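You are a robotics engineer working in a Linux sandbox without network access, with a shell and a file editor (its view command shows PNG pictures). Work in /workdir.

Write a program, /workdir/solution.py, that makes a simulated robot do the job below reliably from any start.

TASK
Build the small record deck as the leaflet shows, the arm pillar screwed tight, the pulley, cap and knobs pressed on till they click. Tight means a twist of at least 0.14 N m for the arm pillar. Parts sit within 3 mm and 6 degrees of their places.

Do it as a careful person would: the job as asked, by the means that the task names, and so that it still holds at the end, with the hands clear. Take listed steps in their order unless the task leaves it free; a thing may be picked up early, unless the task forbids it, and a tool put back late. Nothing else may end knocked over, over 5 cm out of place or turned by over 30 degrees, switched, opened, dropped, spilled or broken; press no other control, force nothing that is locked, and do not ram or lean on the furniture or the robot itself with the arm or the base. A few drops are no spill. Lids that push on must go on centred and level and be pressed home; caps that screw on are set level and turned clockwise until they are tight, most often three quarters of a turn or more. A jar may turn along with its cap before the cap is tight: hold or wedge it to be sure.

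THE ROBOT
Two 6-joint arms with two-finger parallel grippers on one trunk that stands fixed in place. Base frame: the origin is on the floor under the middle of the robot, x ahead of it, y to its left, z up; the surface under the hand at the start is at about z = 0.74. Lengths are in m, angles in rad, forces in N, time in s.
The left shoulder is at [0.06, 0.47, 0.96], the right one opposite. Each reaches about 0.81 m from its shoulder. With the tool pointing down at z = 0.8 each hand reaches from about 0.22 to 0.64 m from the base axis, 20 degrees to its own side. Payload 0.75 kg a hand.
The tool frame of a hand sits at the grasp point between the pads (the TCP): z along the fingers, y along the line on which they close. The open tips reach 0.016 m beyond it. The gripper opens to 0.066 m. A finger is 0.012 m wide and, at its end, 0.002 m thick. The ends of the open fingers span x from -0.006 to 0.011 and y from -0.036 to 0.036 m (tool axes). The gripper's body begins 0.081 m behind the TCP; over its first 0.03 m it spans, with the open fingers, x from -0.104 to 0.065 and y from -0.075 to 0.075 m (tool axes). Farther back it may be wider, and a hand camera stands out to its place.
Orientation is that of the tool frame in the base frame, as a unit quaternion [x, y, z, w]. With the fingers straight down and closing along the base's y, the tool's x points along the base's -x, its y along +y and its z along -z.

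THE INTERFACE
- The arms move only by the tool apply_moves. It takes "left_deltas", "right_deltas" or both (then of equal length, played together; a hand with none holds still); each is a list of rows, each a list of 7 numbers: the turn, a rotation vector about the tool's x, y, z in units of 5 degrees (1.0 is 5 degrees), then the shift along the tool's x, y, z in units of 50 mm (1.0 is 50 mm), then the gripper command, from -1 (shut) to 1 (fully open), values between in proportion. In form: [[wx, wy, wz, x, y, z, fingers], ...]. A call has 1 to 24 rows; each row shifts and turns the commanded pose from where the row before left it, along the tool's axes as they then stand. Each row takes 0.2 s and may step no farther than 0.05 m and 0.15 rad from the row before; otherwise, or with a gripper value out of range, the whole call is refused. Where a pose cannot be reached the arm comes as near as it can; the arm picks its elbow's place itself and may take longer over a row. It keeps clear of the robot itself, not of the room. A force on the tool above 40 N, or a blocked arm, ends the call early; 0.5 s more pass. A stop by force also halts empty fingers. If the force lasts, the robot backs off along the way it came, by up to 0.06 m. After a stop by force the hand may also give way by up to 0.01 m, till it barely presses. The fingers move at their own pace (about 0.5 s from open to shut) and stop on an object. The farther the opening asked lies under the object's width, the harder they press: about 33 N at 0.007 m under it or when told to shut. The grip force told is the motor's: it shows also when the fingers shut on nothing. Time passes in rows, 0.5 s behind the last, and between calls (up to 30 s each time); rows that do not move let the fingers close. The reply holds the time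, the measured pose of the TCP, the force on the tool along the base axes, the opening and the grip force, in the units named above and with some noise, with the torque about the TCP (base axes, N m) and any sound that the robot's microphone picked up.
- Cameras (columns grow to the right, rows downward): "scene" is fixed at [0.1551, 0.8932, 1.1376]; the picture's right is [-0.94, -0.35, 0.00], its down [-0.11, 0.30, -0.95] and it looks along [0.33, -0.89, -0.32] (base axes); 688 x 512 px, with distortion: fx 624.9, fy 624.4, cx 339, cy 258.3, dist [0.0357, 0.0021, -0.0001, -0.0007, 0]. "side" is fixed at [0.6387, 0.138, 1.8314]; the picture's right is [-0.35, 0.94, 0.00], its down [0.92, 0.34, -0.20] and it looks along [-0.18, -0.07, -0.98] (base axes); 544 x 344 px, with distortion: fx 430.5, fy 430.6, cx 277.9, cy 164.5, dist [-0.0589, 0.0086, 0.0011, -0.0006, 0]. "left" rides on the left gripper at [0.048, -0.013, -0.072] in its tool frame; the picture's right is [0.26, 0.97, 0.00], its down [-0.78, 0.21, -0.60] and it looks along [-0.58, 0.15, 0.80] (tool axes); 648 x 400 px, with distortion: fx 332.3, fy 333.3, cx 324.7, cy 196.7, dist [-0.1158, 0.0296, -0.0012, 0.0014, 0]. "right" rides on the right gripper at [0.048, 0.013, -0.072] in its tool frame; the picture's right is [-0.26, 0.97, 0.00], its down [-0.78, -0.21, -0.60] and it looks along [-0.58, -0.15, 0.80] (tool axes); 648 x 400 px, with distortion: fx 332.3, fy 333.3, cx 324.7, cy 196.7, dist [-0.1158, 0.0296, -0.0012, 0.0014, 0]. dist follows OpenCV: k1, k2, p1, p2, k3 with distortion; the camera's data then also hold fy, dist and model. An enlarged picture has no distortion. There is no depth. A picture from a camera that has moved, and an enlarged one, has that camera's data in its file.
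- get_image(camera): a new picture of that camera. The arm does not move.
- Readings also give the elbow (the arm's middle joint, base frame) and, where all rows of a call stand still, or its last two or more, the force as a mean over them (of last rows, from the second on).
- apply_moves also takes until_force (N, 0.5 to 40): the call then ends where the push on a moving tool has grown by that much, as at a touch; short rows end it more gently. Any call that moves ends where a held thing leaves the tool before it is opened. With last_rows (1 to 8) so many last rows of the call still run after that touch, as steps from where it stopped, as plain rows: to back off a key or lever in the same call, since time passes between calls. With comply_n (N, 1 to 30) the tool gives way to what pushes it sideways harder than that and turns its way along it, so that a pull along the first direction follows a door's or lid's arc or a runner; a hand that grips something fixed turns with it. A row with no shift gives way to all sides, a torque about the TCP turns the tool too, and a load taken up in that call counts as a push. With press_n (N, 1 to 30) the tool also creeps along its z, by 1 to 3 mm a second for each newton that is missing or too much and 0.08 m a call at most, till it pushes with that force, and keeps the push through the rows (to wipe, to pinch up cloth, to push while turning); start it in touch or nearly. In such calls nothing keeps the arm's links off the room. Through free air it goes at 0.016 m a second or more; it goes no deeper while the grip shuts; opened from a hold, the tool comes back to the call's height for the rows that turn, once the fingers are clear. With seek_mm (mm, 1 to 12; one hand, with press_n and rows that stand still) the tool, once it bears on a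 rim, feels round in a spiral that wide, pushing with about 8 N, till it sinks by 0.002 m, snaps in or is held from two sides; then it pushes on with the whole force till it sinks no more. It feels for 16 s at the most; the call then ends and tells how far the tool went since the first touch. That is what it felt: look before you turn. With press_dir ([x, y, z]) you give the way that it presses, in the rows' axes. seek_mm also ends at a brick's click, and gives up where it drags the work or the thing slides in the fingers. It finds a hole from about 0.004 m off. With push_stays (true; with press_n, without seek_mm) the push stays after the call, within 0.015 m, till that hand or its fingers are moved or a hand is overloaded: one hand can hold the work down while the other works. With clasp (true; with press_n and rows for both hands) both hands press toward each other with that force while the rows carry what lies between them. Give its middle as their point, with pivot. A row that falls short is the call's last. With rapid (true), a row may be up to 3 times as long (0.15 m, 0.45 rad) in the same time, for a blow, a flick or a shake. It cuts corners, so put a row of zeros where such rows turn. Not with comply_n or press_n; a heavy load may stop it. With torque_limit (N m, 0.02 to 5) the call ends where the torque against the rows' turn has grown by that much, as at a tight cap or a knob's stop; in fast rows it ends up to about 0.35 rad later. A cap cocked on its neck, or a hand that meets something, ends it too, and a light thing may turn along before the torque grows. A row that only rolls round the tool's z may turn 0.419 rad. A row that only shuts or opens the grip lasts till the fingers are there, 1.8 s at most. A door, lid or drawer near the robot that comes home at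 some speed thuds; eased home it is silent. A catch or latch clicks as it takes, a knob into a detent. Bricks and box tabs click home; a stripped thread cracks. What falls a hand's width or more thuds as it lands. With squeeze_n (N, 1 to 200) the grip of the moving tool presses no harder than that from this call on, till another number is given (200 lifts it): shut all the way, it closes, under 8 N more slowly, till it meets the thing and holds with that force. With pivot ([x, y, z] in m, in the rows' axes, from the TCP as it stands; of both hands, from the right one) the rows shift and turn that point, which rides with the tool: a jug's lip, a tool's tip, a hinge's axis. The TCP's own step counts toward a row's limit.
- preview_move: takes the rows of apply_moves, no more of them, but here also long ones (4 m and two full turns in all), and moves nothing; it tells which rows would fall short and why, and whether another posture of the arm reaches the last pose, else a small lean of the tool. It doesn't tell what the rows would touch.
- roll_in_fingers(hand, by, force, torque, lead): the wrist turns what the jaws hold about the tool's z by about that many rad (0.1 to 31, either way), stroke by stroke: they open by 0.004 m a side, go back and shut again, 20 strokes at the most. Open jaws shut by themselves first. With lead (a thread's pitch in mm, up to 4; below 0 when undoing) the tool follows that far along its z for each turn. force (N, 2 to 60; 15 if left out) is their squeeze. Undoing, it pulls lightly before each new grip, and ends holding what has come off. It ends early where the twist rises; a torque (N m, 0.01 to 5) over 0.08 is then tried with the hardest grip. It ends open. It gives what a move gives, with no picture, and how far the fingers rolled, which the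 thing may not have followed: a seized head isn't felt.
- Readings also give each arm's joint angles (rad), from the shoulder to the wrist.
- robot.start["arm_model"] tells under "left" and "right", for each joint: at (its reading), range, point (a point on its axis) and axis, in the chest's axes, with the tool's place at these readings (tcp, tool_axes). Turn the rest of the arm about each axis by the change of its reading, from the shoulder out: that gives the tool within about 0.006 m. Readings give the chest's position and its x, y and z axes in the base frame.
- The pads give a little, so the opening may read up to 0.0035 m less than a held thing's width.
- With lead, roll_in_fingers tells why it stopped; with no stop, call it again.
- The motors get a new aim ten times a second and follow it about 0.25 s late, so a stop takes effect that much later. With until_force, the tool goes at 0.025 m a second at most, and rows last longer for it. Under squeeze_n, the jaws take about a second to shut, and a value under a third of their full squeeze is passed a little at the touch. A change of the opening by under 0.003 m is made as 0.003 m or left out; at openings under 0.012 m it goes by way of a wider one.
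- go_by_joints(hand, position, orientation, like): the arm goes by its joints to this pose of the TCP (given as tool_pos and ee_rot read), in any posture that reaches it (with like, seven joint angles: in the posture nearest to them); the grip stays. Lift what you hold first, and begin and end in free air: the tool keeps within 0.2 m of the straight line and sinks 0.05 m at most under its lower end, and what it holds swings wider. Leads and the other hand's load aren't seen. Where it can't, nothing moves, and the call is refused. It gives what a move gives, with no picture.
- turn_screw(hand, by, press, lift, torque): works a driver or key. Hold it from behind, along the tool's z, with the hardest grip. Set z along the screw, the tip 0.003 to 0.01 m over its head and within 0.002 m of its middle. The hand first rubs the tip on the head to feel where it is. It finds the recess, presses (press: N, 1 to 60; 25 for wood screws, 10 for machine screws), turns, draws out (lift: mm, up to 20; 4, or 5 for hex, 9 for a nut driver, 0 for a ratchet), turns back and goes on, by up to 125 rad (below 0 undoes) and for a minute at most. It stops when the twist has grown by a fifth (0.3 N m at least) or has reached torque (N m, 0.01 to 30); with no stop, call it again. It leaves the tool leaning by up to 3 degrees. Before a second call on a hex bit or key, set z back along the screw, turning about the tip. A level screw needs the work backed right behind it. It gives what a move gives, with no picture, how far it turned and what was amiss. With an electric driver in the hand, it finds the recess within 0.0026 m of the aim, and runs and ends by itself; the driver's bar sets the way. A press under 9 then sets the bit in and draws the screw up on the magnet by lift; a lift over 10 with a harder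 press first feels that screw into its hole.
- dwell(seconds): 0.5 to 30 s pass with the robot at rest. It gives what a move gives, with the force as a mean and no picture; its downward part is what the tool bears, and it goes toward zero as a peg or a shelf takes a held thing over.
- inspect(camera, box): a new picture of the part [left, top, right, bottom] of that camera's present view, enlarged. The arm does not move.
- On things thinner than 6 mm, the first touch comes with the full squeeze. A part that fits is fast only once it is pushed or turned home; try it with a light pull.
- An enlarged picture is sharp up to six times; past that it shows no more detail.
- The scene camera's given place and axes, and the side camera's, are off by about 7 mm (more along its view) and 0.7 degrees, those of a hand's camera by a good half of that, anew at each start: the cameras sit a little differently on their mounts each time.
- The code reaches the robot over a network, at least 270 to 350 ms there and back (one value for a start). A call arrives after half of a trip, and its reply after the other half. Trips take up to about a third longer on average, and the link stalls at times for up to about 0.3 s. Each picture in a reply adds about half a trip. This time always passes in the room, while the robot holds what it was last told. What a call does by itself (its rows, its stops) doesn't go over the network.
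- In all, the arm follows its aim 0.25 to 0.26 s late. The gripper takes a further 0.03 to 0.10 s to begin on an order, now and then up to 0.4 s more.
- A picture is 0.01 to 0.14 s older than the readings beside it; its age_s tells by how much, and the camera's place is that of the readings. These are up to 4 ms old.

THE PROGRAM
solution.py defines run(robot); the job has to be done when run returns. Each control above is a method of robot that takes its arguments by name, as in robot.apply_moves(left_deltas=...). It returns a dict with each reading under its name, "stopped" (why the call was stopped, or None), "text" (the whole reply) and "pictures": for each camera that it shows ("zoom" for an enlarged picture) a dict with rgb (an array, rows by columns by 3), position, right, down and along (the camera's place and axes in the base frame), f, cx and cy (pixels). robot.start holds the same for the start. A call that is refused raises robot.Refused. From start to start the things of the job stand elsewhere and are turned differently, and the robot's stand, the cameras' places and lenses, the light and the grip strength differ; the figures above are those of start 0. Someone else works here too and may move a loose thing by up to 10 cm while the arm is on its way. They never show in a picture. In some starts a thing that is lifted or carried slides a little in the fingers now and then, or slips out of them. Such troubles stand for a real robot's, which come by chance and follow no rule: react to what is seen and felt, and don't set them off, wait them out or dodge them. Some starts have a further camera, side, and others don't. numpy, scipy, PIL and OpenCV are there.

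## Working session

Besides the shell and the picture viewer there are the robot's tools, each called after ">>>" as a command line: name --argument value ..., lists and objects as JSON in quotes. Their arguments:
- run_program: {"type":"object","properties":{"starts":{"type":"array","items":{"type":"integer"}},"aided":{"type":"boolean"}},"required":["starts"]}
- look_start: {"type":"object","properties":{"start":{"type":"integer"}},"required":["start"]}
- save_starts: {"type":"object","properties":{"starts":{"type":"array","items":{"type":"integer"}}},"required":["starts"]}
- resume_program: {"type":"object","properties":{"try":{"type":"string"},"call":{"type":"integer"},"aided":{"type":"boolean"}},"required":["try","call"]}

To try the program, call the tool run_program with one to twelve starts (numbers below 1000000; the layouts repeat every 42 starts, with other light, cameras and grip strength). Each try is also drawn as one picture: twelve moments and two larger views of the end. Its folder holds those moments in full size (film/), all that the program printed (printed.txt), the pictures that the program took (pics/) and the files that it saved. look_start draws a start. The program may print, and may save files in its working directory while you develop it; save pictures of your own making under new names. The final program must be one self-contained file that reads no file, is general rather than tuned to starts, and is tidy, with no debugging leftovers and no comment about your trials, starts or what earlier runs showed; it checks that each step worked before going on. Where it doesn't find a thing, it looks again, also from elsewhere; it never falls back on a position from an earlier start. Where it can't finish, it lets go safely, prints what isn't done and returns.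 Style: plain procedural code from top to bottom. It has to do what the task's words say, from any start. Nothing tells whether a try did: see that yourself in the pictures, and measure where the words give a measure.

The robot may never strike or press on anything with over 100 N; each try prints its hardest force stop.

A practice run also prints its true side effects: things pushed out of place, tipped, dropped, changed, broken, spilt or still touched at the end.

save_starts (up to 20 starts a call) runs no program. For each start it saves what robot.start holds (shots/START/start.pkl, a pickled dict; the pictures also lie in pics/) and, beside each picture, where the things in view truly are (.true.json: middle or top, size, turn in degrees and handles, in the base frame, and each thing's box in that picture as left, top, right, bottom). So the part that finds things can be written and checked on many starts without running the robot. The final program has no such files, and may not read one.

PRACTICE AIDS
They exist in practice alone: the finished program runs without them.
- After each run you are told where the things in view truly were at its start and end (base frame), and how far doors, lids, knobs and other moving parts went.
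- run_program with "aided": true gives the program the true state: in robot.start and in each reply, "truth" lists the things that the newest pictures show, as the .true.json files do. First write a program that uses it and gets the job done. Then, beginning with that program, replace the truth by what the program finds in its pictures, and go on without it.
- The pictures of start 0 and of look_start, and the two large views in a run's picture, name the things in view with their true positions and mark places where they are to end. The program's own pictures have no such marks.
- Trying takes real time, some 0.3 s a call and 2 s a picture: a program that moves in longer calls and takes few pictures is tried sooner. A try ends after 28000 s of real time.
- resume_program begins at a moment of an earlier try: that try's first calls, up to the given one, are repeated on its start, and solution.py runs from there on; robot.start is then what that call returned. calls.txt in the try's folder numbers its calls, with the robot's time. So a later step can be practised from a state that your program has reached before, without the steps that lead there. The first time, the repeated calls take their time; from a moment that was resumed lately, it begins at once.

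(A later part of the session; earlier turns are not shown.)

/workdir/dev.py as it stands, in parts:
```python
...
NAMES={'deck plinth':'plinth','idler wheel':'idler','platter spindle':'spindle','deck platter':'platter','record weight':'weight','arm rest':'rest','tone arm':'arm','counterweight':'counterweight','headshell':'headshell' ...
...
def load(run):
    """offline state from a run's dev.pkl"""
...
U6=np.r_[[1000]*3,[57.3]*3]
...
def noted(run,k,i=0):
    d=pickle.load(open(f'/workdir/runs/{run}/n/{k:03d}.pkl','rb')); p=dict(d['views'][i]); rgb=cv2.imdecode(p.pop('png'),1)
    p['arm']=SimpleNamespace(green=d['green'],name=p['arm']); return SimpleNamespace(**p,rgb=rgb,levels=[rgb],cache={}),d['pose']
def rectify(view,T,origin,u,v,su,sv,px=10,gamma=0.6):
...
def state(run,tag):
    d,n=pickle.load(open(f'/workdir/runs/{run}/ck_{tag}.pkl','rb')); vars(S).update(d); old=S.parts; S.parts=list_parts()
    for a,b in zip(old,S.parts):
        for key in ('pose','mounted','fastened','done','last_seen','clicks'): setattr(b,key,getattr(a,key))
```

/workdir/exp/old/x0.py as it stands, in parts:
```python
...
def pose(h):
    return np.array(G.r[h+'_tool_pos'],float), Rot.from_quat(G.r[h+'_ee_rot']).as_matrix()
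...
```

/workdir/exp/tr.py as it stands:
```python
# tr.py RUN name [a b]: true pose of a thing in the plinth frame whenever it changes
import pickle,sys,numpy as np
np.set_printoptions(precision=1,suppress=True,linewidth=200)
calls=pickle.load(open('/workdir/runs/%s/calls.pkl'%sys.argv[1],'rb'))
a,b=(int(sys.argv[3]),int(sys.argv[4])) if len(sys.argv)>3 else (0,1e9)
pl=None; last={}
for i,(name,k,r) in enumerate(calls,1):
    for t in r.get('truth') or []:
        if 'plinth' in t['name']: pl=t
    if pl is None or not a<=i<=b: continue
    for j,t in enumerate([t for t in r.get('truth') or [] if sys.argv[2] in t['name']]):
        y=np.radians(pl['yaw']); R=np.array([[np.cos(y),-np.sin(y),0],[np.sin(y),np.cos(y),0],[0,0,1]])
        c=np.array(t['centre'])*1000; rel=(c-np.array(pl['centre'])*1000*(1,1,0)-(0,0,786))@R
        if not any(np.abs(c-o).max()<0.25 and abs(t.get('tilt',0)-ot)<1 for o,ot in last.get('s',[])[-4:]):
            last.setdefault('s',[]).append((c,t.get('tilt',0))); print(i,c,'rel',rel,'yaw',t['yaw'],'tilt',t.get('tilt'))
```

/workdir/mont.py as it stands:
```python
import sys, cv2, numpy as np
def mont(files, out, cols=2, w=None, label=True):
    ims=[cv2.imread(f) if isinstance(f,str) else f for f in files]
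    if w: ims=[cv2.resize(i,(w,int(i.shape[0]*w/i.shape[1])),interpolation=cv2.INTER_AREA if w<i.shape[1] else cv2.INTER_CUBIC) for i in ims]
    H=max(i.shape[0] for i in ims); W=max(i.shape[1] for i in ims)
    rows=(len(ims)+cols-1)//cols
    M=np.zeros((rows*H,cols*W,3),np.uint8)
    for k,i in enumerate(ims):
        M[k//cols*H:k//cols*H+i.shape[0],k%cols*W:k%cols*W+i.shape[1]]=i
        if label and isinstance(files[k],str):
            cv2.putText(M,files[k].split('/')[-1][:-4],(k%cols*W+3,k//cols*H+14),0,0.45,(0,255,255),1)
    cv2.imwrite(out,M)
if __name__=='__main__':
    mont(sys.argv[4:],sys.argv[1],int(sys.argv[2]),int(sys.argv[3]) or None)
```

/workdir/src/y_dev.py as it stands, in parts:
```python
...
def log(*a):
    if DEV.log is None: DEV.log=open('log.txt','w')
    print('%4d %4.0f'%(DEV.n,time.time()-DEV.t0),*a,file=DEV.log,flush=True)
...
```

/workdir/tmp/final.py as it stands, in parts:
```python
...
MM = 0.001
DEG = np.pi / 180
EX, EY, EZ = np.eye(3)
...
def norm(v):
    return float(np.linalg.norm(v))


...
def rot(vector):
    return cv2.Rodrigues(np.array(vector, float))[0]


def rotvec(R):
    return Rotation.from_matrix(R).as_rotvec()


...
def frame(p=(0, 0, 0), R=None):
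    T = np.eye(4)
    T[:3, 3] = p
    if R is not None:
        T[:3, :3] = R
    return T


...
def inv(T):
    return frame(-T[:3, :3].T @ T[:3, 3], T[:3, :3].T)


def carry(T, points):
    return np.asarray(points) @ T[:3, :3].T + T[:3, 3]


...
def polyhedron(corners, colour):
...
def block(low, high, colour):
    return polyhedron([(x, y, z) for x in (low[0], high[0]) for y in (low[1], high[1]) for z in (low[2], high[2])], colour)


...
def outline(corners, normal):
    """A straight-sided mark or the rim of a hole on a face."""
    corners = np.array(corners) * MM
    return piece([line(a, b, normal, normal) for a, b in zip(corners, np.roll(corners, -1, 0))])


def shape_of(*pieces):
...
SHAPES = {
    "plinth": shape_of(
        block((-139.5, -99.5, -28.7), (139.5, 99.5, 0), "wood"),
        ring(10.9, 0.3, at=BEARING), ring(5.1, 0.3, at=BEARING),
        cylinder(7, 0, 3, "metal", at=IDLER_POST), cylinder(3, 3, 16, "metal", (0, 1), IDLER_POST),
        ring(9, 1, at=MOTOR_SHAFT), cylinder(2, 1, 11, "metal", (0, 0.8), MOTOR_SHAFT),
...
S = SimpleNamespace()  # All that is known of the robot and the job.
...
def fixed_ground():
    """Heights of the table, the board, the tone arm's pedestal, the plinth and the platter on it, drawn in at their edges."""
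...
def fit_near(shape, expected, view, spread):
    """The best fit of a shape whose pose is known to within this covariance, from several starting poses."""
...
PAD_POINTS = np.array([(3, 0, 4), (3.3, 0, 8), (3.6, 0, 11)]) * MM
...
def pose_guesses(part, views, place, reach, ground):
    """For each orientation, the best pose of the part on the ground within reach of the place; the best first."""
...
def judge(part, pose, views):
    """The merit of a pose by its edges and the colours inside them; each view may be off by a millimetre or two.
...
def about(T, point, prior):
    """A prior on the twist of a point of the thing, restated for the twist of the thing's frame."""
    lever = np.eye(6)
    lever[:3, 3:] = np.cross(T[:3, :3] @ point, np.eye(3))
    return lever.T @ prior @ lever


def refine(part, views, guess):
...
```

```bash
cd /workdir && W=150 ./lg 025_start12 8headshell 9counter "close|slide|direction" | sed -n '13,60p' | cut -c1-120; ./py exp/tr.py 025_start12 headshell 660 690 | cut -c1-100;  ./py exp/tr.py 025_start12 "tone arm" 590 760 | cut -c1-100 | head
```

```text
626 #381 SETBACK headshell it is no longer where it was
628 #382 plinth edge 0.80 n 195 moved [0.35 -0.09 0.07 0.03 0.03 -0.02] 
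630 #383 plinth edge 0.79 n 259 moved [-0.3 0.74 -0.18 0.05 0.09 -0.06] 
634 #384 examine headshell merit 0.02 edge 0.10 n 461 at [362.11 54.11 759.34] axis [-1. 0.03 -0.01] 
636 #385 plinth edge 0.75 n 217 moved [-0.19 -0.37 -0.11 0.02 -0. -0.04] 
638 #386 plinth edge 0.81 n 244 moved [0.02 -0.24 0.11 -0.01 -0.04 -0.02] 
640 #387 plinth edge 0.83 n 233 moved [-0.13 -0.13 -0. -0.02 -0.01 -0.01] 
643 #388 plinth edge 0.79 n 290 moved [-0.19 -0.3 0.03 -0.05 0.03 0.13] 
647 #389 examine headshell merit 0.55 edge 0.78 n 501 at [353.49 -54.44 761.77] axis [0.04 0. 1.] 
649 #393 plan headshell ('left', 19, (0.14), (0.24))
653 #394 measure headshell merit 0.67 edge 0.81 n 204 moved [-0.21 0.18 -0.27 0.68 -1.45 -0.12] 
659 #398 measure headshell merit 0.65 edge 0.76 n 171 moved [0.36 1.28 -0.3 3.73 -1.38 0.67] 
659 #399 measure headshell merit 0.65 edge 0.76 n 171 moved [0.16 1.67 -0.44 4.77 -0.89 0.68] 
663 #400 measure headshell merit 0.58 edge 0.72 n 231 moved [-0.28 -0.61 -2.01 0.13 -0.52 -0.12] 
663 #401 measure headshell merit 0.60 edge 0.76 n 173 moved [-0.52 -1.51 -2.52 -2.22 0.19 -0.38] 
664 #402 plinth edge 0.85 n 120 moved [0.01 -0.12 -0.01 -0.01 0.01 0.06] 
664 #403 measure arm merit 0.57 edge 0.68 n 125 moved [0.11 -0.11 -0.03 -0.04 0.07 -0.65] 
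666 #404 plinth edge 0.84 n 121 moved [0.41 -0.06 -0.03 -0.01 -0.03 0.02] 
666 #405 measure arm merit 0.63 edge 0.76 n 125 moved [0.16 0.07 -0.04 -0.08 0.06 -0.72] 
666 #406 measure headshell merit 0.58 edge 0.74 n 88 moved [0.06 0.16 -0.16 -0.16 0.19 -0.01] 
666 #407 measure headshell merit 0.59 edge 0.77 n 88 moved [0.44 0.29 0.14 -0.01 -0.97 0.25] 
740 #474 SETBACK headshell it did not go on
744 #475 plinth edge 0.85 n 241 moved [-0.49 0.65 0.03 0.02 0.01 0.08] 
746 #476 plinth edge 0.71 n 173 moved [0.38 -0.42 0.11 0.01 -0.04 0.02] 
750 #477 measure headshell merit 0.65 edge 0.79 n 177 moved [0.15 -0.4 0.07 -0.17 -0.68 0.33] 
750 #478 measure headshell merit 0.65 edge 0.73 n 156 moved [-0.55 -0.59 -0.36 0.26 1.74 -1.74] 
751 #479 plinth edge 0.87 n 122 moved [0.16 -0.17 0. -0. -0.01 -0.03] 
751 #480 measure arm merit 0.58 edge 0.70 n 122 moved [-0.17 -0.07 0.02 -0.01 -0.04 0.72] 
753 #481 plinth edge 0.84 n 118 moved [0.28 0.11 -0.02 0.01 -0.02 0.02] 
753 #482 measure arm merit 0.59 edge 0.70 n 125 moved [-0.25 0.05 0. -0.04 -0.03 0.65] 
753 #483 measure headshell merit 0.59 edge 0.71 n 88 moved [-0.05 0.2 -0.23 -0.26 0.34 -0.13] 
753 #484 measure headshell merit 0.61 edge 0.72 n 80 moved [-1.85 -0.6 -0.88 -2.11 5.89 -1.69] 
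825 #550 SETBACK headshell it did not go on
829 #551 plinth edge 0.86 n 237 moved [-0.39 0.18 0.08 0.01 -0.01 0.01] 
831 #552 plinth edge 0.74 n 182 moved [-0.26 -0.25 0.35 0.05 -0.04 0.1] 
835 #553 measure headshell merit 0.59 edge 0.79 n 177 moved [0.13 -0.28 0.16 -0.08 -0.68 0.15] 
835 #554 measure headshell merit 0.57 edge 0.74 n 157 moved [-0.68 -0.44 -0.24 0.37 2.05 -1.94] 
836 #555 plinth edge 0.87 n 119 moved [0.36 -0.1 -0.03 0. -0.01 -0.04] 
836 #556 measure arm merit 0.60 edge 0.71 n 123 moved [-0.07 0.04 0.01 -0.04 -0.02 0.57] 
838 #557 plinth edge 0.87 n 121 moved [0.34 0.02 0.01 0. -0.02 0.02] 
838 #558 measure arm merit 0.61 edge 0.72 n 124 moved [-0.06 0.11 -0.02 -0.06 0.02 0.59] 
838 #559 measure headshell merit 0.60 edge 0.73 n 88 moved [-0.03 0.17 -0.15 -0.24 0.32 -0.05] 
838 #560 measure headshell merit 0.59 edge 0.73 n 80 moved [-1.92 -0.72 -0.91 -2.28 6.13 -1.56] 
918 #636 SETBACK headshell it did not go on
922 #637 plinth edge 0.85 n 240 moved [-0.11 0.3 0.02 0.01 0. 0.07] 
924 #638 plinth edge 0.72 n 175 moved [0.08 -0.11 -0.01 -0. 0. -0.] 
935 #639 plinth edge 0.83 n 228 moved [-0.31 -0.26 0.04 0.04 0. 0.02] 
937 #640 plinth edge 0.71 n 175 moved [-0.14 0.06 -0.03 0.02 -0. 0.01] 
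660 [451.  40. 861.] rel [-4.7 36.4 75. ] yaw -125.0 tilt 32
661 [521. 171. 885.] rel [ 90.5 -77.6  99. ] yaw 121.0 tilt 9
662 [520. 189. 825.] rel [107.6 -83.4  39. ] yaw 112.0 tilt 4
665 [520. 186. 821.] rel [104.8 -82.3  35. ] yaw 111.0 tilt 6
666 [521. 186. 821.] rel [104.4 -83.2  35. ] yaw 111.0 tilt 6
667 [518. 184. 819.] rel [103.7 -79.7  33. ] yaw 111.0 tilt 6
668 [517. 184. 819.] rel [104.1 -78.7  33. ] yaw 111.0 tilt 6
669 [515. 183. 819.] rel [103.9 -76.5  33. ] yaw 111.0 tilt 6
670 [515. 184. 819.] rel [104.8 -76.9  33. ] yaw 111.0 tilt 6
671 [514. 183. 819.] rel [104.3 -75.6  33. ] yaw 111.0 tilt 6
672 [512. 183. 819.] rel [105.  -73.7  33. ] yaw 111.0 tilt 6
673 [511. 183. 820.] rel [105.4 -72.8  34. ] yaw 111.0 tilt 6
674 [511. 184. 821.] rel [106.3 -73.2  35. ] yaw 111.0 tilt 6
675 [511. 184. 821.] rel [106.3 -73.2  35. ] yaw 111.0 tilt 7
676 [513. 186. 821.] rel [107.4 -75.8  35. ] yaw 111.0 tilt 7
677 [514. 185. 820.] rel [106.1 -76.3  34. ] yaw 111.0 tilt 7
678 [515. 185. 819.] rel [105.8 -77.2  33. ] yaw 111.0 tilt 7
679 [516. 184. 820.] rel [104.5 -77.8  34. ] yaw 111.0 tilt 7
680 [515. 183. 820.] rel [103.9 -76.5  34. ] yaw 111.0 tilt 7
681 [515. 184. 820.] rel [104.8 -76.9  34. ] yaw 111.0 tilt 7
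682 [514. 183. 821.] rel [104.3 -75.6  35. ] yaw 111.0 tilt 7
683 [512. 182. 821.] rel [104.1 -73.3  35. ] yaw 111.0 tilt 7
684 [511. 182. 821.] rel [104.5 -72.4  35. ] yaw 111.0 tilt 7
685 [511. 183. 822.] rel [105.4 -72.8  36. ] yaw 112.0 tilt 7
686 [510. 184. 823.] rel [106.7 -72.2  37. ] yaw 112.0 tilt 7
687 [510. 185. 823.] rel [107.6 -72.6  37. ] yaw 112.0 tilt 7
688 [512. 185. 823.] rel [106.9 -74.5  37. ] yaw 112.0 tilt 7
689 [513. 185. 816.] rel [106.5 -75.4  30. ] yaw 112.0 tilt 7
690 [515. 185. 816.] rel [105.8 -77.2  30. ] yaw 112.0 tilt 7
590 [427. 148. 818.] rel [104.4  18.2  32. ] yaw 112.0 tilt 0
673 [426. 148. 818.] rel [104.8  19.1  32. ] yaw 112.0 tilt 0
686 [426. 149. 818.] rel [105.7  18.8  32. ] yaw 114.0 tilt 0
687 [426. 149. 819.] rel [105.7  18.8  33. ] yaw 114.0 tilt 1
712 [425. 149. 818.] rel [106.1  19.7  32. ] yaw 114.0 tilt 0
729 [425. 149. 819.] rel [106.1  19.7  33. ] yaw 114.0 tilt 1
731 [426. 148. 818.] rel [104.8  19.1  32. ] yaw 112.0 tilt 0
759 [426. 149. 818.] rel [105.7  18.8  32. ] yaw 113.0 tilt 0
```

```bash
cd /workdir && ls runs/025_start12/n/{394,398,400,401,406,477}*.jpg && python3 mont.py tmp/m.jpg 3 520 runs/025_start12/n/{394,398,400,401,406,477}*.jpg; ./py exp/tr.py 025_start12 headshell 640 662 | cut -c1-100
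```

```text
runs/025_start12/n/394_measure_headshell0.jpg
runs/025_start12/n/398_measure_headshell0.jpg
runs/025_start12/n/400_measure_headshell0.jpg
runs/025_start12/n/401_measure_headshell0.jpg
runs/025_start12/n/406_measure_headshell0.jpg
runs/025_start12/n/477_measure_headshell0.jpg
640 [347. -57. 760.] rel [-55.7 169.2 -26. ] yaw -23.0 tilt 0
656 [347. -58. 761.] rel [-56.6 169.6 -25. ] yaw -23.0 tilt 0
657 [347. -58. 769.] rel [-56.6 169.6 -17. ] yaw -23.0 tilt 0
658 [346. -57. 783.] rel [-55.3 170.1  -3. ] yaw -23.0 tilt 0
660 [451.  40. 861.] rel [-4.7 36.4 75. ] yaw -125.0 tilt 32
661 [521. 171. 885.] rel [ 90.5 -77.6  99. ] yaw 121.0 tilt 9
662 [520. 189. 825.] rel [107.6 -83.4  39. ] yaw 112.0 tilt 4
```

View /workdir/tmp/m.jpg

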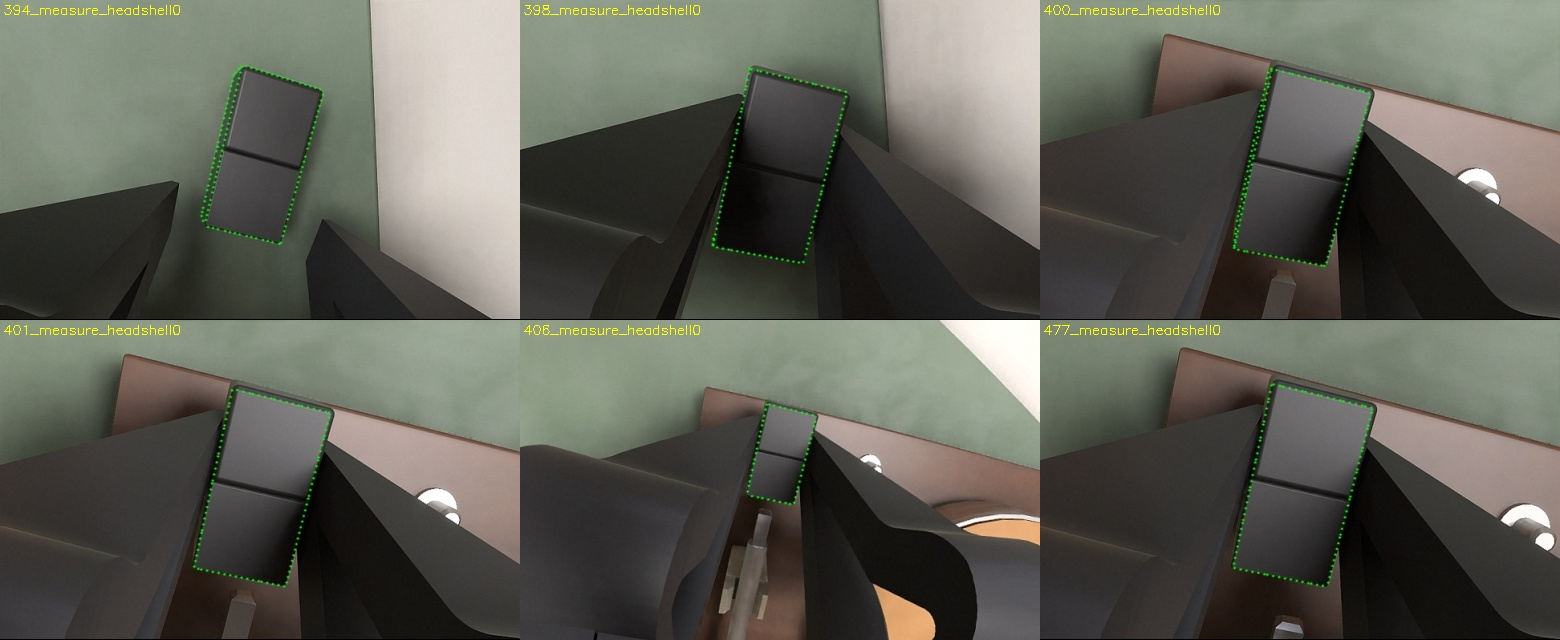

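```bash
cd /workdir && cat > exp/ih.py <<'E'
# in-hand fits: per pick episode, error of the centre (tool axes) against truth for the pick's grasp and each refit
from dev import *
import re
def episodes(run):
    calls=pickle.load(open(f'/workdir/runs/{run}/calls.pkl','rb')); ep=None; off=None
    for l in open(f'/workdir/runs/{run}/log.txt'):
        w=l.split()
        if 'CHECKPOINT' in l:
            d,n=pickle.load(open(f'/workdir/runs/{run}/ck_{w[3]}.pkl','rb')); c=d['calibration'][-4:]
            pl=[t for _,_,r in calls[:n] for t in r.get('truth') or [] if 'plinth' in t['name']][-1]
            off=np.r_[np.array(pl['centre'][:2])-c[:2],0.786-c[2]]
        if len(w)<5 or not w[2].startswith('#'): continue
        if w[3]=='closed': ep=dict(name=w[4],items=[],off=off,calls=calls,n=int(w[0]))
        elif ep and w[3]=='measure' and w[4]==ep['name']:
            mv=np.array([float(x) for x in re.search(r'moved \[(.*)\]',l).group(1).split()])/U6
            ep['items'].append((int(w[0]),int(w[2][1:]),mv))
        elif ep and w[3] in('slide','down','turn','SETBACK','examine'):
            if ep['items']: yield ep
            ep=None
def truth_centre(ep,n,near):
    ts=[t for t in ep['calls'][n-1][2].get('truth') or [] if NAMES.get(t['name'])==ep['name']]
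    return min((np.array(t['centre'])-ep['off'] for t in ts),key=lambda c:norm(c-near),default=None)
if __name__=='__main__':
  np.set_printoptions(precision=1)
  for run in sys.argv[1:]:
    for ep in episodes(run):
        s=SHAPES[ep['name']].corners; mid=(s.min(0)+s.max(0))/2
        n,k,mv=ep['items'][0]; v,pose=noted(run,k); G0=inv(v.tool)@frame(pose[:3,3]-mv[:3],rot(-mv[3:])@pose[:3,:3])
        n,k,mv=ep['items'][-2]; v,pose=noted(run,k); c=truth_centre(ep,n,carry(pose,mid))
        if c is None: continue
        R=v.tool[:3,:3]; e0=(carry(v.tool@G0,mid)-c)@R*1000; e1=(carry(pose,mid)-c)@R*1000
        print(run[-7:],ep['name'][:6],k,'pick',e0,'fit',e1,'turn',rotvec((inv(v.tool)@pose)[:3,:3]@G0[:3,:3].T)/DEG)
E
./py exp/ih.py 025_start12 025_start1 025_start5 025_start6 025_start9 025_start11 > tmp/ih.txt; sort -k2,2 tmp/ih.txt | sed -E 's/ +/ /g; s/\[ /[/g; s/ \]/]/g; s/^_?start//' | awk '{print}' | cut -c1-90
```

```text
1 arm 344 pick [0.3 -5.2 -0.7] fit [1.6 -2.6 -1.2] turn [-0.1 -0.3 5.]
1 arm 360 pick [1. -0.9 -0.5] fit [1.2 -0.6 -0.4] turn [-0.9 0.1 -0.2]
5 arm 297 pick [-2.1 1. -0.6] fit [-1.4 -0.4 0.] turn [0.2 -0.6 -2.8]
6 arm 309 pick [-1.7 0.4 1.7] fit [-1.8 0.3 1.2] turn [0. 0.3 -0.3]
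9 arm 324 pick [-1.7 2. -0.3] fit [-0.3 0.3 -1.1] turn [0.4 0.9 -3.7]
11 arm 295 pick [-2. 0.7 0.6] fit [-0.9 -1.6 0.8] turn [-1.4 -1.6 -4.5]
12 arm 270 pick [-2.8 5.6 0.9] fit [2.1 -0.7 0.1] turn [-2.4 -0. -11.3]
12 arm 286 pick [-0. -0.6 -0.5] fit [0.1 -0.4 -0.3] turn [-0.2 -0.6 -0.3]
1 cap 390 pick [0.1 -0.7 0.6] fit [1.2 -0.6 0.1] turn [0. 0.4 -0.1]
5 cap 345 pick [-1.6 0.1 0.7] fit [-1.6 0.1 -0.1] turn [0.3 0.5 -0.]
6 cap 339 pick [-1.6 -0.1 0.] fit [-1.6 -0.1 0.2] turn [-0. -0.4 0.]
9 cap 357 pick [-0.6 0.2 0.3] fit [0.1 0.3 -0.2] turn [0.5 -0.5 -0.]
11 cap 328 pick [-0.6 -1.2 -0.9] fit [0.2 -1.2 -1.5] turn [0.4 -0.4 0.]
12 cap 333 pick [0.4 -1. -0.9] fit [1.7 -1.1 -0.7] turn [0.3 0.5 -0.3]
1 counte 493 pick [2. 1.2 0.1] fit [0.9 1.2 0.1] turn [-0.7 0.2 1.5]
5 counte 469 pick [-1.5 1. 0.3] fit [-1.3 1. 0.8] turn [0. -0.1 0.]
6 counte 418 pick [0.8 0.5 1.] fit [0.3 0.6 1.] turn [-0.1 0.2 0.3]
9 counte 480 pick [0.6 0.4 -0.5] fit [0.2 0.4 -0.2] turn [-0. -0.1 0.]
11 counte 437 pick [1.2 -1.8 -0.2] fit [1.2 -1.6 -0.3] turn [-0. 0.4 0.]
1 headsh 437 pick [0.8 0.5 1.4] fit [0.8 0.6 1.2] turn [0.4 0.8 0.4]
1 headsh 457 pick [-0.6 0.1 1.] fit [-0.5 0.4 1.1] turn [-0.3 -0.3 0.2]
5 headsh 392 pick [-1.7 -1.7 -0.7] fit [-1.8 -1.8 1.] turn [-0.5 0.5 0.5]
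6 headsh 385 pick [-2.1 0.4 1.4] fit [-2.1 0.3 1.1] turn [-1.2 1.4 0.2]
9 headsh 442 pick [-1.7 1.1 0.6] fit [-1.2 1.1 0.1] turn [-0.4 -0.4 -0.]
11 headsh 374 pick [-3.4 -1.5 0.2] fit [-2.7 -1.5 0.6] turn [0.3 -0.3 0.5]
11 headsh 394 pick [-2.1 -1. 2.1] fit [-1.2 -0.9 2.4] turn [-0.3 -0.1 -0.2]
12 headsh 372 pick [-0.4 -1.3 0.9] fit [0.3 -1.3 0.6] turn [0.2 0.2 -0.2]
12 headsh 406 pick [-2.2 -0.7 0.5] fit [-4.5 0.1 2.9] turn [-2. -5.2 -1.]
12 headsh 661 pick [-1.5 -0.6 1.6] fit [-1.5 -0.5 1.7] turn [-0.6 0.6 -0.3]
1 idler 60 pick [-1.3 0.4 0.5] fit [-0.6 0.3 0.1] turn [-0.1 0.1 0.]
5 idler 68 pick [0.4 0.1 -0.5] fit [0.9 0.1 -0.2] turn [-0. 0.1 -0.]
6 idler 70 pick [-0.6 1. 0.4] fit [0. 0.9 0.2] turn [0.3 0.8 -0.3]
9 idler 68 pick [-0.1 0.1 -0.4] fit [0.3 0. -0.2] turn [0.9 0.5 -0.3]
11 idler 72 pick [-0.6 -2. 0.2] fit [-0.7 -2.1 0.1] turn [0.3 -0.9 0.2]
11 idler 90 pick [1.1 0.3 0.6] fit [-0.1 0.3 0.7] turn [-0.2 -0.2 0.2]
12 idler 52 pick [-1.2 0.3 -0.3] fit [-0.9 0.3 -0.1] turn [0.2 0.1 -0.1]
1 knob 653 pick [-1.5 -1. -0.6] fit [-1.4 -0.8 -0.4] turn [-0.2 0.8 0.]
1 knob 781 pick [-0. -1.7 1.3] fit [-1.5 -1.4 0.5] turn [0.1 -0.4 -0.2]
1 knob 798 pick [1.3 0.6 -0.2] fit [1.2 0.6 -0.6] turn [-0.3 0.9 0.1]
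5 knob 529 pick [-0.5 -0.9 -2.4] fit [-0.6 -0.8 -0.3] turn [-0.1 -1. -0.]
5 knob 584 pick [0.1 -0.6 -2.1] fit [0.3 -0.5 -0.7] turn [0. -0.3 -0.]
6 knob 502 pick [-0.3 0.6 -0.9] fit [-1. 0.6 -0.8] turn [0.2 0.6 -0.1]
6 knob 574 pick [0.6 0.1 -0.5] fit [0.2 0.2 -0.4] turn [0.1 0.5 0.]
9 knob 559 pick [0.1 -0.7 1.7] fit [-1.1 -0.6 0.8] turn [-0.2 0. 0.]
9 knob 599 pick [-1.6 -0.8 1.8] fit [-1.1 -0.6 1.4] turn [-0.2 -0.1 -0.2]
9 knob 616 pick [0.5 0.5 -0.5] fit [0.5 0.5 -0.3] turn [-0.2 -0.4 0.2]
11 knob 495 pick [1.7 -1.8 -1.] fit [1. -1.8 -1.2] turn [0.1 0.8 -0.]
11 knob 512 pick [0.7 0.4 -0.8] fit [1.4 0.4 -1.2] turn [-0. 0.1 0.]
11 knob 553 pick [-1.5 0.6 -0.1] fit [-1.7 0.7 -0.6] turn [-0.2 -0.8 -0.1]
1 pillar 240 pick [1.3 -1.3 1.5] fit [0.1 -1.1 0.6] turn [-0.2 -0.3 0.1]
1 pillar 257 pick [0.2 -0.5 1.2] fit [-0.1 -0.4 0.6] turn [0. 0.2 0.]
5 pillar 195 pick [-2.4 -1.7 -1.] fit [-0.2 -1.6 0.9] turn [0. -0.5 0.1]
6 pillar 215 pick [1. -0.2 1.7] fit [0.2 -0.2 1.1] turn [-0.1 -0. 0.1]
9 pillar 240 pick [-0.5 -0.1 0.6] fit [0.2 -0.1 -0.] turn [-0. 0.3 -0.]
11 pillar 210 pick [-0.8 0.2 0.4] fit [-0.4 0.2 -0.2] turn [-0.1 0.2 -0.1]
12 pillar 181 pick [1.7 -0.1 -1.1] fit [1.9 -0.2 -1.3] turn [-0.1 -0.2 0.1]
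1 platte 123 pick [0.1 0.4 0.3] fit [0.2 0.3 0.4] turn [-0.1 -0.3 0.1]
5 platte 130 pick [-0.1 -0.2 -0.7] fit [0.7 -0.2 -0.6] turn [0.1 0.6 -0.]
6 platte 149 pick [-1.3 -0.8 0.7] fit [-0.9 -0.8 0.2] turn [0.1 -0.4 -0.1]
9 platte 179 pick [-1.4 0.6 0.9] fit [-0.5 0.4 0.8] turn [0.2 1. -0.1]
11 platte 152 pick [0.3 0.5 0.5] fit [-0.6 0.5 -0.3] turn [-0.2 0.1 -0.3]
12 platte 109 pick [0.2 0.6 0.4] fit [0.4 0.6 0.4] turn [0.2 -0.1 -0.]
1 pulley 17 pick [-1.1 -1.1 -0.1] fit [-0.6 -0.9 -0.3] turn [-0.3 -0.3 0.]
5 pulley 18 pick [-0.9 -0.8 -0.5] fit [-0.7 -0.7 -0.8] turn [0.1 -0.5 0.]
6 pulley 17 pick [0.5 -0. -0.2] fit [0.9 0. -0.1] turn [0.1 -0.3 -0.1]
9 pulley 17 pick [0. 0.5 -0.6] fit [0.2 0.4 -0.3] turn [-0.1 0. 0.]
11 pulley 11 pick [-0.5 -2.8 -0.7] fit [-0.1 -2.7 -0.6] turn [-0.3 -0.1 0.]
11 pulley 27 pick [-1.3 0.5 1.4] fit [-0.2 0.6 1.] turn [-0.1 0.1 0.1]
12 pulley 15 pick [-1.9 -0.5 -0.6] fit [-1. -0.5 0.] turn [0.1 -0.2 -0.]
1 rest 162 pick [1.4 -3.1 -0.2] fit [0.4 -3.4 -0.1] turn [-0.5 0.9 0.2]
1 rest 178 pick [5.3 -1.2 2.8] fit [4.3 -1.2 1.9] turn [-0.4 0.8 -0.2]
1 rest 197 pick [0.7 -1.2 1.6] fit [-0.4 -1.2 1.5] turn [-0.1 1. 0.4]
1 rest 213 pick [0.1 1.3 -0.3] fit [0.2 1.3 -0.8] turn [-0. 0. -0.3]
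5 rest 170 pick [-1.3 -0.2 -0.] fit [-1.1 -0.2 -0.3] turn [0.2 -0. 0.]
6 rest 186 pick [-0.5 -0.2 0.4] fit [-0.8 -0.1 0.1] turn [0.2 -0.2 -0.]
9 rest 208 pick [-0.4 -0.1 -0.1] fit [-0.5 0.2 -0.3] turn [0.7 -1.1 -0.1]
11 rest 181 pick [-0.2 -1.5 -0.1] fit [-0.2 -1.6 -0.2] turn [-0.6 0.3 0.4]
12 rest 135 pick [-0.7 -0.1 1.5] fit [-1.3 -0.2 0.7] turn [0.5 -0.7 0.2]
12 rest 151 pick [-0.8 1.4 0.] fit [-0.7 1.5 0.5] turn [-0.1 -0.1 -0.1]
1 spindl 92 pick [0.4 0.6 0.3] fit [0.5 0.5 -0.6] turn [-0.6 0.5 0.2]
5 spindl 98 pick [0.1 -0.3 -0.2] fit [0.5 -0.3 -0.5] turn [0.1 0. -0.]
6 spindl 105 pick [0.6 0.2 -0.4] fit [-0.2 0.2 -0.2] turn [-0.3 0.3 -0.2]
9 spindl 98 pick [0.1 0. 0.5] fit [0.5 -0. 0.2] turn [0.5 0.2 -0.2]
11 spindl 124 pick [-0.1 0.1 -0.2] fit [-0.1 0. -0.8] turn [-0. 0.5 -0.]
12 spindl 79 pick [-0.4 0.4 -0.7] fit [-0.5 0.4 -0.2] turn [-0.1 0.1 0.]
1 weight 536 pick [-1.2 -0.6 1.] fit [-0.1 -0.5 0.5] turn [0.3 0.1 -0.1]
5 weight 502 pick [-0.3 0.4 0.3] fit [0.1 0.5 -0.2] turn [-0.1 0.3 0.]
6 weight 469 pick [-1.1 0.6 1.1] fit [-1. 0.7 1.1] turn [0.1 -0.1 -0.]
9 weight 514 pick [-1.5 0. 0.1] fit [-1.4 0.1 -0.4] turn [-0.4 -0.7 0.]
11 weight 468 pick [-0.8 -0.7 1.2] fit [-0.1 -0.7 0.8] turn [-0.1 0.3 0.1]
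```

```bash
cd /workdir && cat > tmp/r.py <<'E'
from dev import *
ims=[]
for run,k,i in (('025_start12',394,0),('025_start12',375,0),('025_start12',375,1),('025_start12',398,0),('025_start12',661,0),('025_start1',437,0)):
    v,T=noted(run,k,i); ims.append(rectify(v,T,(0,0,21),EX,EY,(-12,12),(-19,19),px=11))
cv2.imwrite('tmp/m.jpg',np.hstack(ims))
E
./py tmp/r.py
```

```text
(no output)
```

View /workdir/tmp/m.jpg

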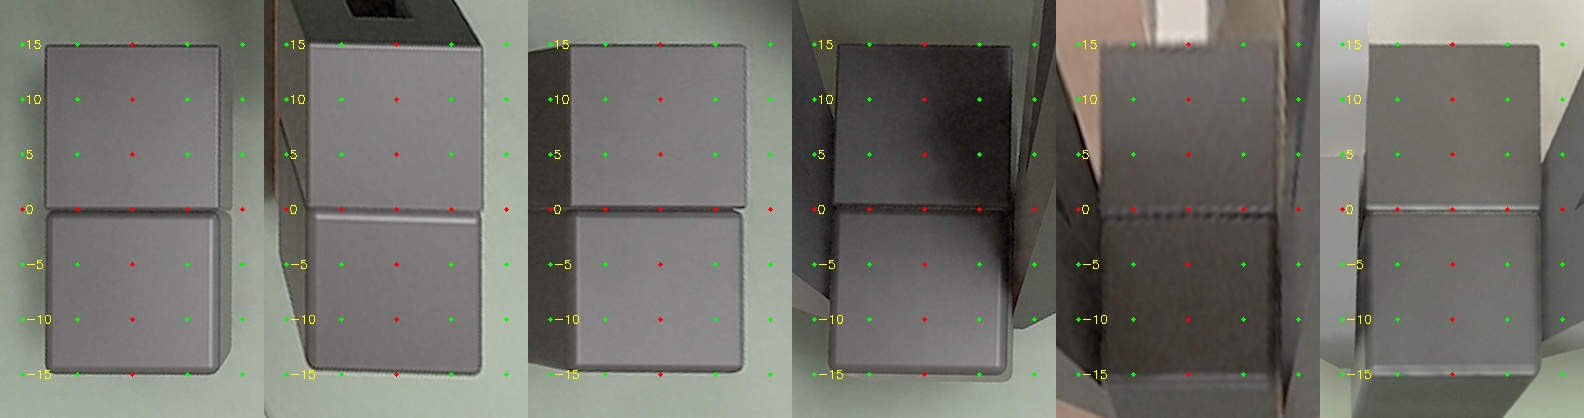

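```bash
cd /workdir && cat > exp/ih2.py <<'E'
from dev import *
sys.path.insert(0,'/workdir/exp'); from ih import episodes
import dev
np.set_printoptions(precision=1)
def variants():
    out={'old':SHAPES['headshell']}
    rest=(block((-6,-14,0),(6,10,7),'red'),outline([(-2.7,15,11.3),(2.7,15,11.3),(2.7,15,16.7),(-2.7,15,16.7)],EY))
    for c in (0.7,):
        out['c%.1f'%c]=shape_of(polyhedron([(x,y,z) for x in(-8,8) for y,z in((15,7),(15,21),(-15+c,21),(-15,21-c),(-15,7))],'black'),*rest)
    return out
V=variants()
for run in sys.argv[1:]:
    for ep in episodes(run):
        if ep['name']!='headshell': continue
        n,k,mv=ep['items'][0]; v,pose=noted(run,k); G0=inv(v.tool)@frame(pose[:3,3]-mv[:3],rot(-mv[3:])@pose[:3,:3])
        for n,k,mv in ep['items'][::2]:
            v,_=noted(run,k); expected=v.tool@G0; turned=np.kron(np.eye(2),v.tool[:3,:3]); s=''
            for name,shape in V.items():
                for sp in ((2,.4,2,1.2,5,1.2),(.8,.3,2,.6,1.2,.6)):
                    spread=turned@np.diag((np.array(sp)/U6)**2)@turned.T
                    spread=np.linalg.inv(about(expected,carry(inv(G0),PAD_POINTS[1]),np.linalg.inv(spread)))
                    f=fit_near(shape,expected,v,spread); G=inv(v.tool)@f.pose; m=np.array([0,15,14])*MM
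                    d=(carry(G,m)-carry(G0,m))*1000
                    s+=' | %.2f x%4.1f z%4.1f r%4.1f'%(f.score,d[0],d[2],rotvec(G[:3,:3]@G0[:3,:3].T)[1]/DEG)
            print(run[-2:],k,s)
E
./py exp/ih2.py 025_start12 025_start5 025_start11 025_start6
```

```text
12 370  | 0.65 x 0.8 z-0.2 r 0.0 | 0.65 x 0.8 z-0.2 r-0.0 | 0.58 x 0.7 z-0.4 r-1.3 | 0.58 x 0.7 z-0.3 r-0.9
12 372  | 0.72 x 0.8 z-0.2 r 0.2 | 0.72 x 0.7 z-0.2 r 0.2 | 0.64 x 0.7 z-0.5 r-1.6 | 0.59 x 0.7 z-0.3 r-0.7
12 398  | 0.76 x-0.1 z-0.7 r-4.0 | 0.68 x 0.3 z-0.5 r-0.0 | 0.72 x-0.1 z-0.6 r-3.3 | 0.69 x 0.3 z-0.4 r 0.2
12 400  | 0.75 x 0.2 z-0.5 r-1.5 | 0.68 x-0.8 z 0.8 r 0.6 | 0.75 x 0.4 z-0.3 r 0.3 | 0.74 x 0.4 z-0.3 r 0.3
12 406  | 0.65 x-0.7 z 1.2 r 0.8 | 0.63 x-0.6 z 1.0 r 0.6 | 0.66 x 0.3 z-0.0 r-0.8 | 0.66 x 0.4 z 0.0 r 0.2
12 653  | 0.77 x-0.2 z-0.4 r-0.1 | 0.75 x-0.2 z-0.4 r-0.1 | 0.67 x 0.1 z-0.7 r 1.3 | 0.61 x-0.1 z-0.4 r 0.4
12 655  | 0.77 x-0.2 z-0.1 r-0.0 | 0.74 x-0.1 z-0.2 r 0.1 | 0.69 x-0.3 z-0.1 r-1.1 | 0.67 x-0.2 z-0.2 r-0.9
12 661  | 0.72 x 0.3 z-0.4 r 0.7 | 0.67 x 0.2 z-0.1 r 0.6 | 0.63 x 0.2 z-0.4 r-0.6 | 0.62 x-0.0 z-0.0 r-0.7
t5 384  | 0.72 x-0.3 z-1.0 r 0.2 | 0.71 x-0.3 z-1.0 r 0.1 | 0.68 x-0.1 z-1.6 r-2.0 | 0.67 x-0.1 z-1.6 r-1.9
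t5 386  | 0.72 x-0.3 z 1.6 r 0.4 | 0.72 x-0.3 z 1.6 r 0.4 | 0.67 x-0.1 z 1.0 r-1.8 | 0.65 x-0.2 z 1.3 r-0.7
t5 392  | 0.69 x 0.0 z 1.5 r 0.5 | 0.68 x 0.0 z 1.5 r 0.4 | 0.61 x 0.2 z 1.0 r-1.5 | 0.62 x-0.0 z 1.6 r 1.0
11 372  | 0.70 x 0.8 z 0.3 r 0.1 | 0.70 x 0.7 z 0.4 r 0.1 | 0.64 x 0.7 z 0.3 r-0.3 | 0.63 x 0.7 z 0.3 r-0.3
11 374  | 0.66 x 0.7 z 0.4 r-0.3 | 0.66 x 0.6 z 0.4 r-0.3 | 0.57 x 0.8 z 0.5 r 0.9 | 0.57 x 0.7 z 0.5 r 0.8
11 386  | 0.70 x 0.8 z-0.1 r 0.1 | 0.70 x 0.8 z-0.1 r 0.1 | 0.61 x 1.2 z-0.4 r 1.3 | 0.63 x 0.6 z 0.0 r-0.6
11 388  | 0.71 x 1.0 z-0.0 r 0.1 | 0.68 x 0.9 z 0.1 r 0.1 | 0.61 x 0.9 z-0.0 r-0.2 | 0.61 x 0.8 z 0.1 r-0.3
11 394  | 0.67 x 0.8 z 0.3 r-0.1 | 0.66 x 0.7 z 0.5 r-0.2 | 0.56 x 1.0 z 0.1 r 0.5 | 0.57 x 0.8 z 0.4 r 0.1
t6 377  | 0.69 x-0.2 z 0.0 r 1.4 | 0.68 x-0.2 z-0.1 r 1.1 | 0.65 x-0.1 z-0.4 r-0.5 | 0.64 x-0.1 z-0.4 r-0.4
t6 379  | 0.69 x-0.4 z 0.1 r 2.0 | 0.69 x-0.4 z-0.1 r 1.1 | 0.66 x-0.3 z-0.3 r 0.1 | 0.65 x-0.3 z-0.3 r 0.1
t6 385  | 0.66 x-0.1 z 0.1 r 1.3 | 0.64 x-0.1 z-0.0 r 1.2 | 0.65 x-0.2 z 0.2 r 2.1 | 0.56 x 0.0 z-0.4 r-0.7
```

```bash
cd /workdir && ./py exp/tr.py 025_start6 knob 708 728 | cut -c1-100 | grep -v "758\.\]"; sed -n 505,516p runs/025_start6/log.txt | sed -E 's/ +/ /g' | cut -c1-120; python3 mont.py tmp/m.jpg 2 648 runs/025_start6/n/{500,501}*.jpg
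```

```text
708 [ 357. -334.  782.] rel [ 244.7 -152.8   -4. ] yaw -34.0 tilt 35
709 [458. -82. 882.] rel [ -9.  -56.2  96. ] yaw -136.0 tilt 26
710 [441.  26. 821.] rel [-116.7  -75.    35. ] yaw -178.0 tilt 1
711 [441.  26. 820.] rel [-116.7  -75.    34. ] yaw -178.0 tilt 1
713 [441.  24. 808.] rel [-114.7  -75.    22. ] yaw -178.0 tilt 1
715 [443.  26. 807.] rel [-116.7  -73.    21. ] yaw -178.0 tilt 1
716 [443.  27. 807.] rel [-117.7  -73.1   21. ] yaw -178.0 tilt 1
718 [442.  27. 806.] rel [-117.7  -74.1   20. ] yaw -178.0 tilt 1
719 [442.  27. 804.] rel [-117.7  -74.1   18. ] yaw -178.0 tilt 1
722 [443.  28. 803.] rel [-118.7  -73.1   17. ] yaw -179.0 tilt 17
724 [443.  28. 801.] rel [-118.7  -73.1   15. ] yaw -180.0 tilt 19
728 [445.  30. 830.] rel [-120.8  -71.1   44. ] yaw -180.0 tilt 17
 701 1696 #491 close plinth [ 0.93 0.96 -0.02 4.38]
 702 1697 #492 close plinth [-0.47 -0.44 0. 1.63]
 703 1698 #493 close plinth [0.61 0.37 0.04 2.25]
 704 1698 #494 close plinth [-0.69 -0.1 -0.1 0.25]
 705 1701 #495 closed knob [21.1 -0.7 -0.08 -0.04]
 708 1707 #496 measure knob merit 0.68 edge 0.77 n 257 moved [-0.72 -0.28 -0.13 0.22 -0.53 0.23] 
 708 1707 #497 measure knob merit 0.68 edge 0.77 n 257 moved [-0.73 -0.28 -0.13 0.23 -0.53 0.23] 
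 711 1717 #498 measure knob merit 0.61 edge 0.70 n 275 moved [ 0.08 -0.09 0.11 -0. -0.16 -0.04] 
 711 1717 #499 measure knob merit 0.61 edge 0.70 n 275 moved [ 0.1 -0.09 0.1 -0.04 -0.18 -0.04] 
 712 1718 #500 plinth plinth merit 0.00 edge 0.67 n 121 moved [ 0.08 1.2 0.29 0.05 -0. -0.09] 
 714 1721 #501 plinth plinth merit 0.00 edge 0.57 n 107 moved [0.1 0.51 0.23 0.04 0.03 0.02] 
 714 1721 #502 measure knob merit 0.61 edge 0.75 n 117 moved [-0.09 -0.06 -0.22 -0.05 0.07 0.01] 
```

View /workdir/tmp/m.jpg

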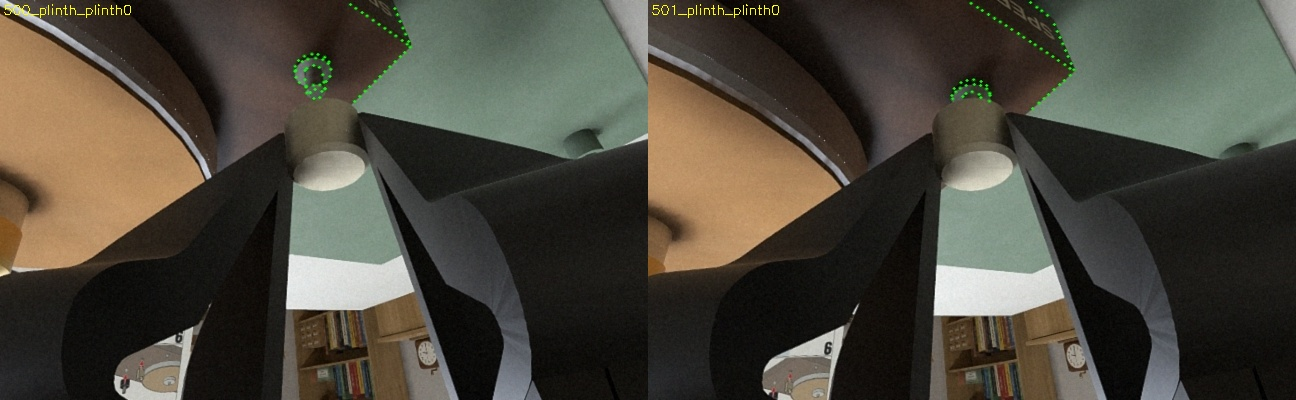

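```bash
cd /workdir && python3 mont.py tmp/m.jpg 4 400 runs/025_start1/n/{689,771}*.jpg; cat > tmp/r.py <<'E'
from dev import *
state('025_start1','12knob'); p=S.parts[-1]
vs=[noted('025_start1',689,i)[0] for i in (0,1)]; T=noted('025_start1',689)[1]; G=noted('025_start1',771)[1]
p.pose=T; print('judge good',judge(p,G,vs),refine(p,vs,G).merit, 'bad',judge(p,T,vs), carry(inv(S.board),carry(G,p.middle)))
for s,g in pose_guesses(p,vs,carry(T,p.middle)-EZ*0.012,0.01,fixed_ground())[:12]: print(round(s,2),carry(g,p.middle)*1000,g[:3,2],refine(p,vs,g).merit)
E
./py tmp/r.py
```

```text
judge good 0.6148812104506501 0.6245783654918536 bad 0.24888586306510607 [ 0.401 -0.109  0.003]
0.28 [ 370.781 -377.833  752.41 ] [0.985 0.166 0.05 ] 0.2347181335883025
0.26 [ 370.781 -377.833  752.062] [0.985 0.174 0.   ] 0.22045187749889156
0.26 [ 370.781 -377.833  752.711] [0.985 0.139 0.099] 0.2389652554103833
0.25 [ 368.781 -377.833  755.657] [0.866 0.476 0.151] 0.20306997536585963
0.24 [ 376.781 -377.833  753.161] [0.984 0.059 0.167] 0.23293592012440506
0.24 [ 366.781 -377.833  755.657] [-0.866 -0.476 -0.151] 0.16900598229011904
0.23 [ 370.781 -377.833  752.062] [ 0.985 -0.174  0.   ] 0.2286598099130869
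0.23 [ 370.781 -379.833  753.777] [-0.867 -0.396 -0.301] 0.19965108231981513
0.23 [ 370.781 -377.833  753.777] [0.867 0.396 0.301] 0.19056928258030817
0.23 [ 370.781 -379.833  752.813] [ 0.984 -0.134 -0.115] 0.23661765965311574
0.23 [ 370.781 -379.833  752.062] [ 0. -1.  0.] 0.2462455823916025
0.22 [ 370.781 -377.833  752.465] [ 0.985 -0.165 -0.058] 0.2026360320550124
```

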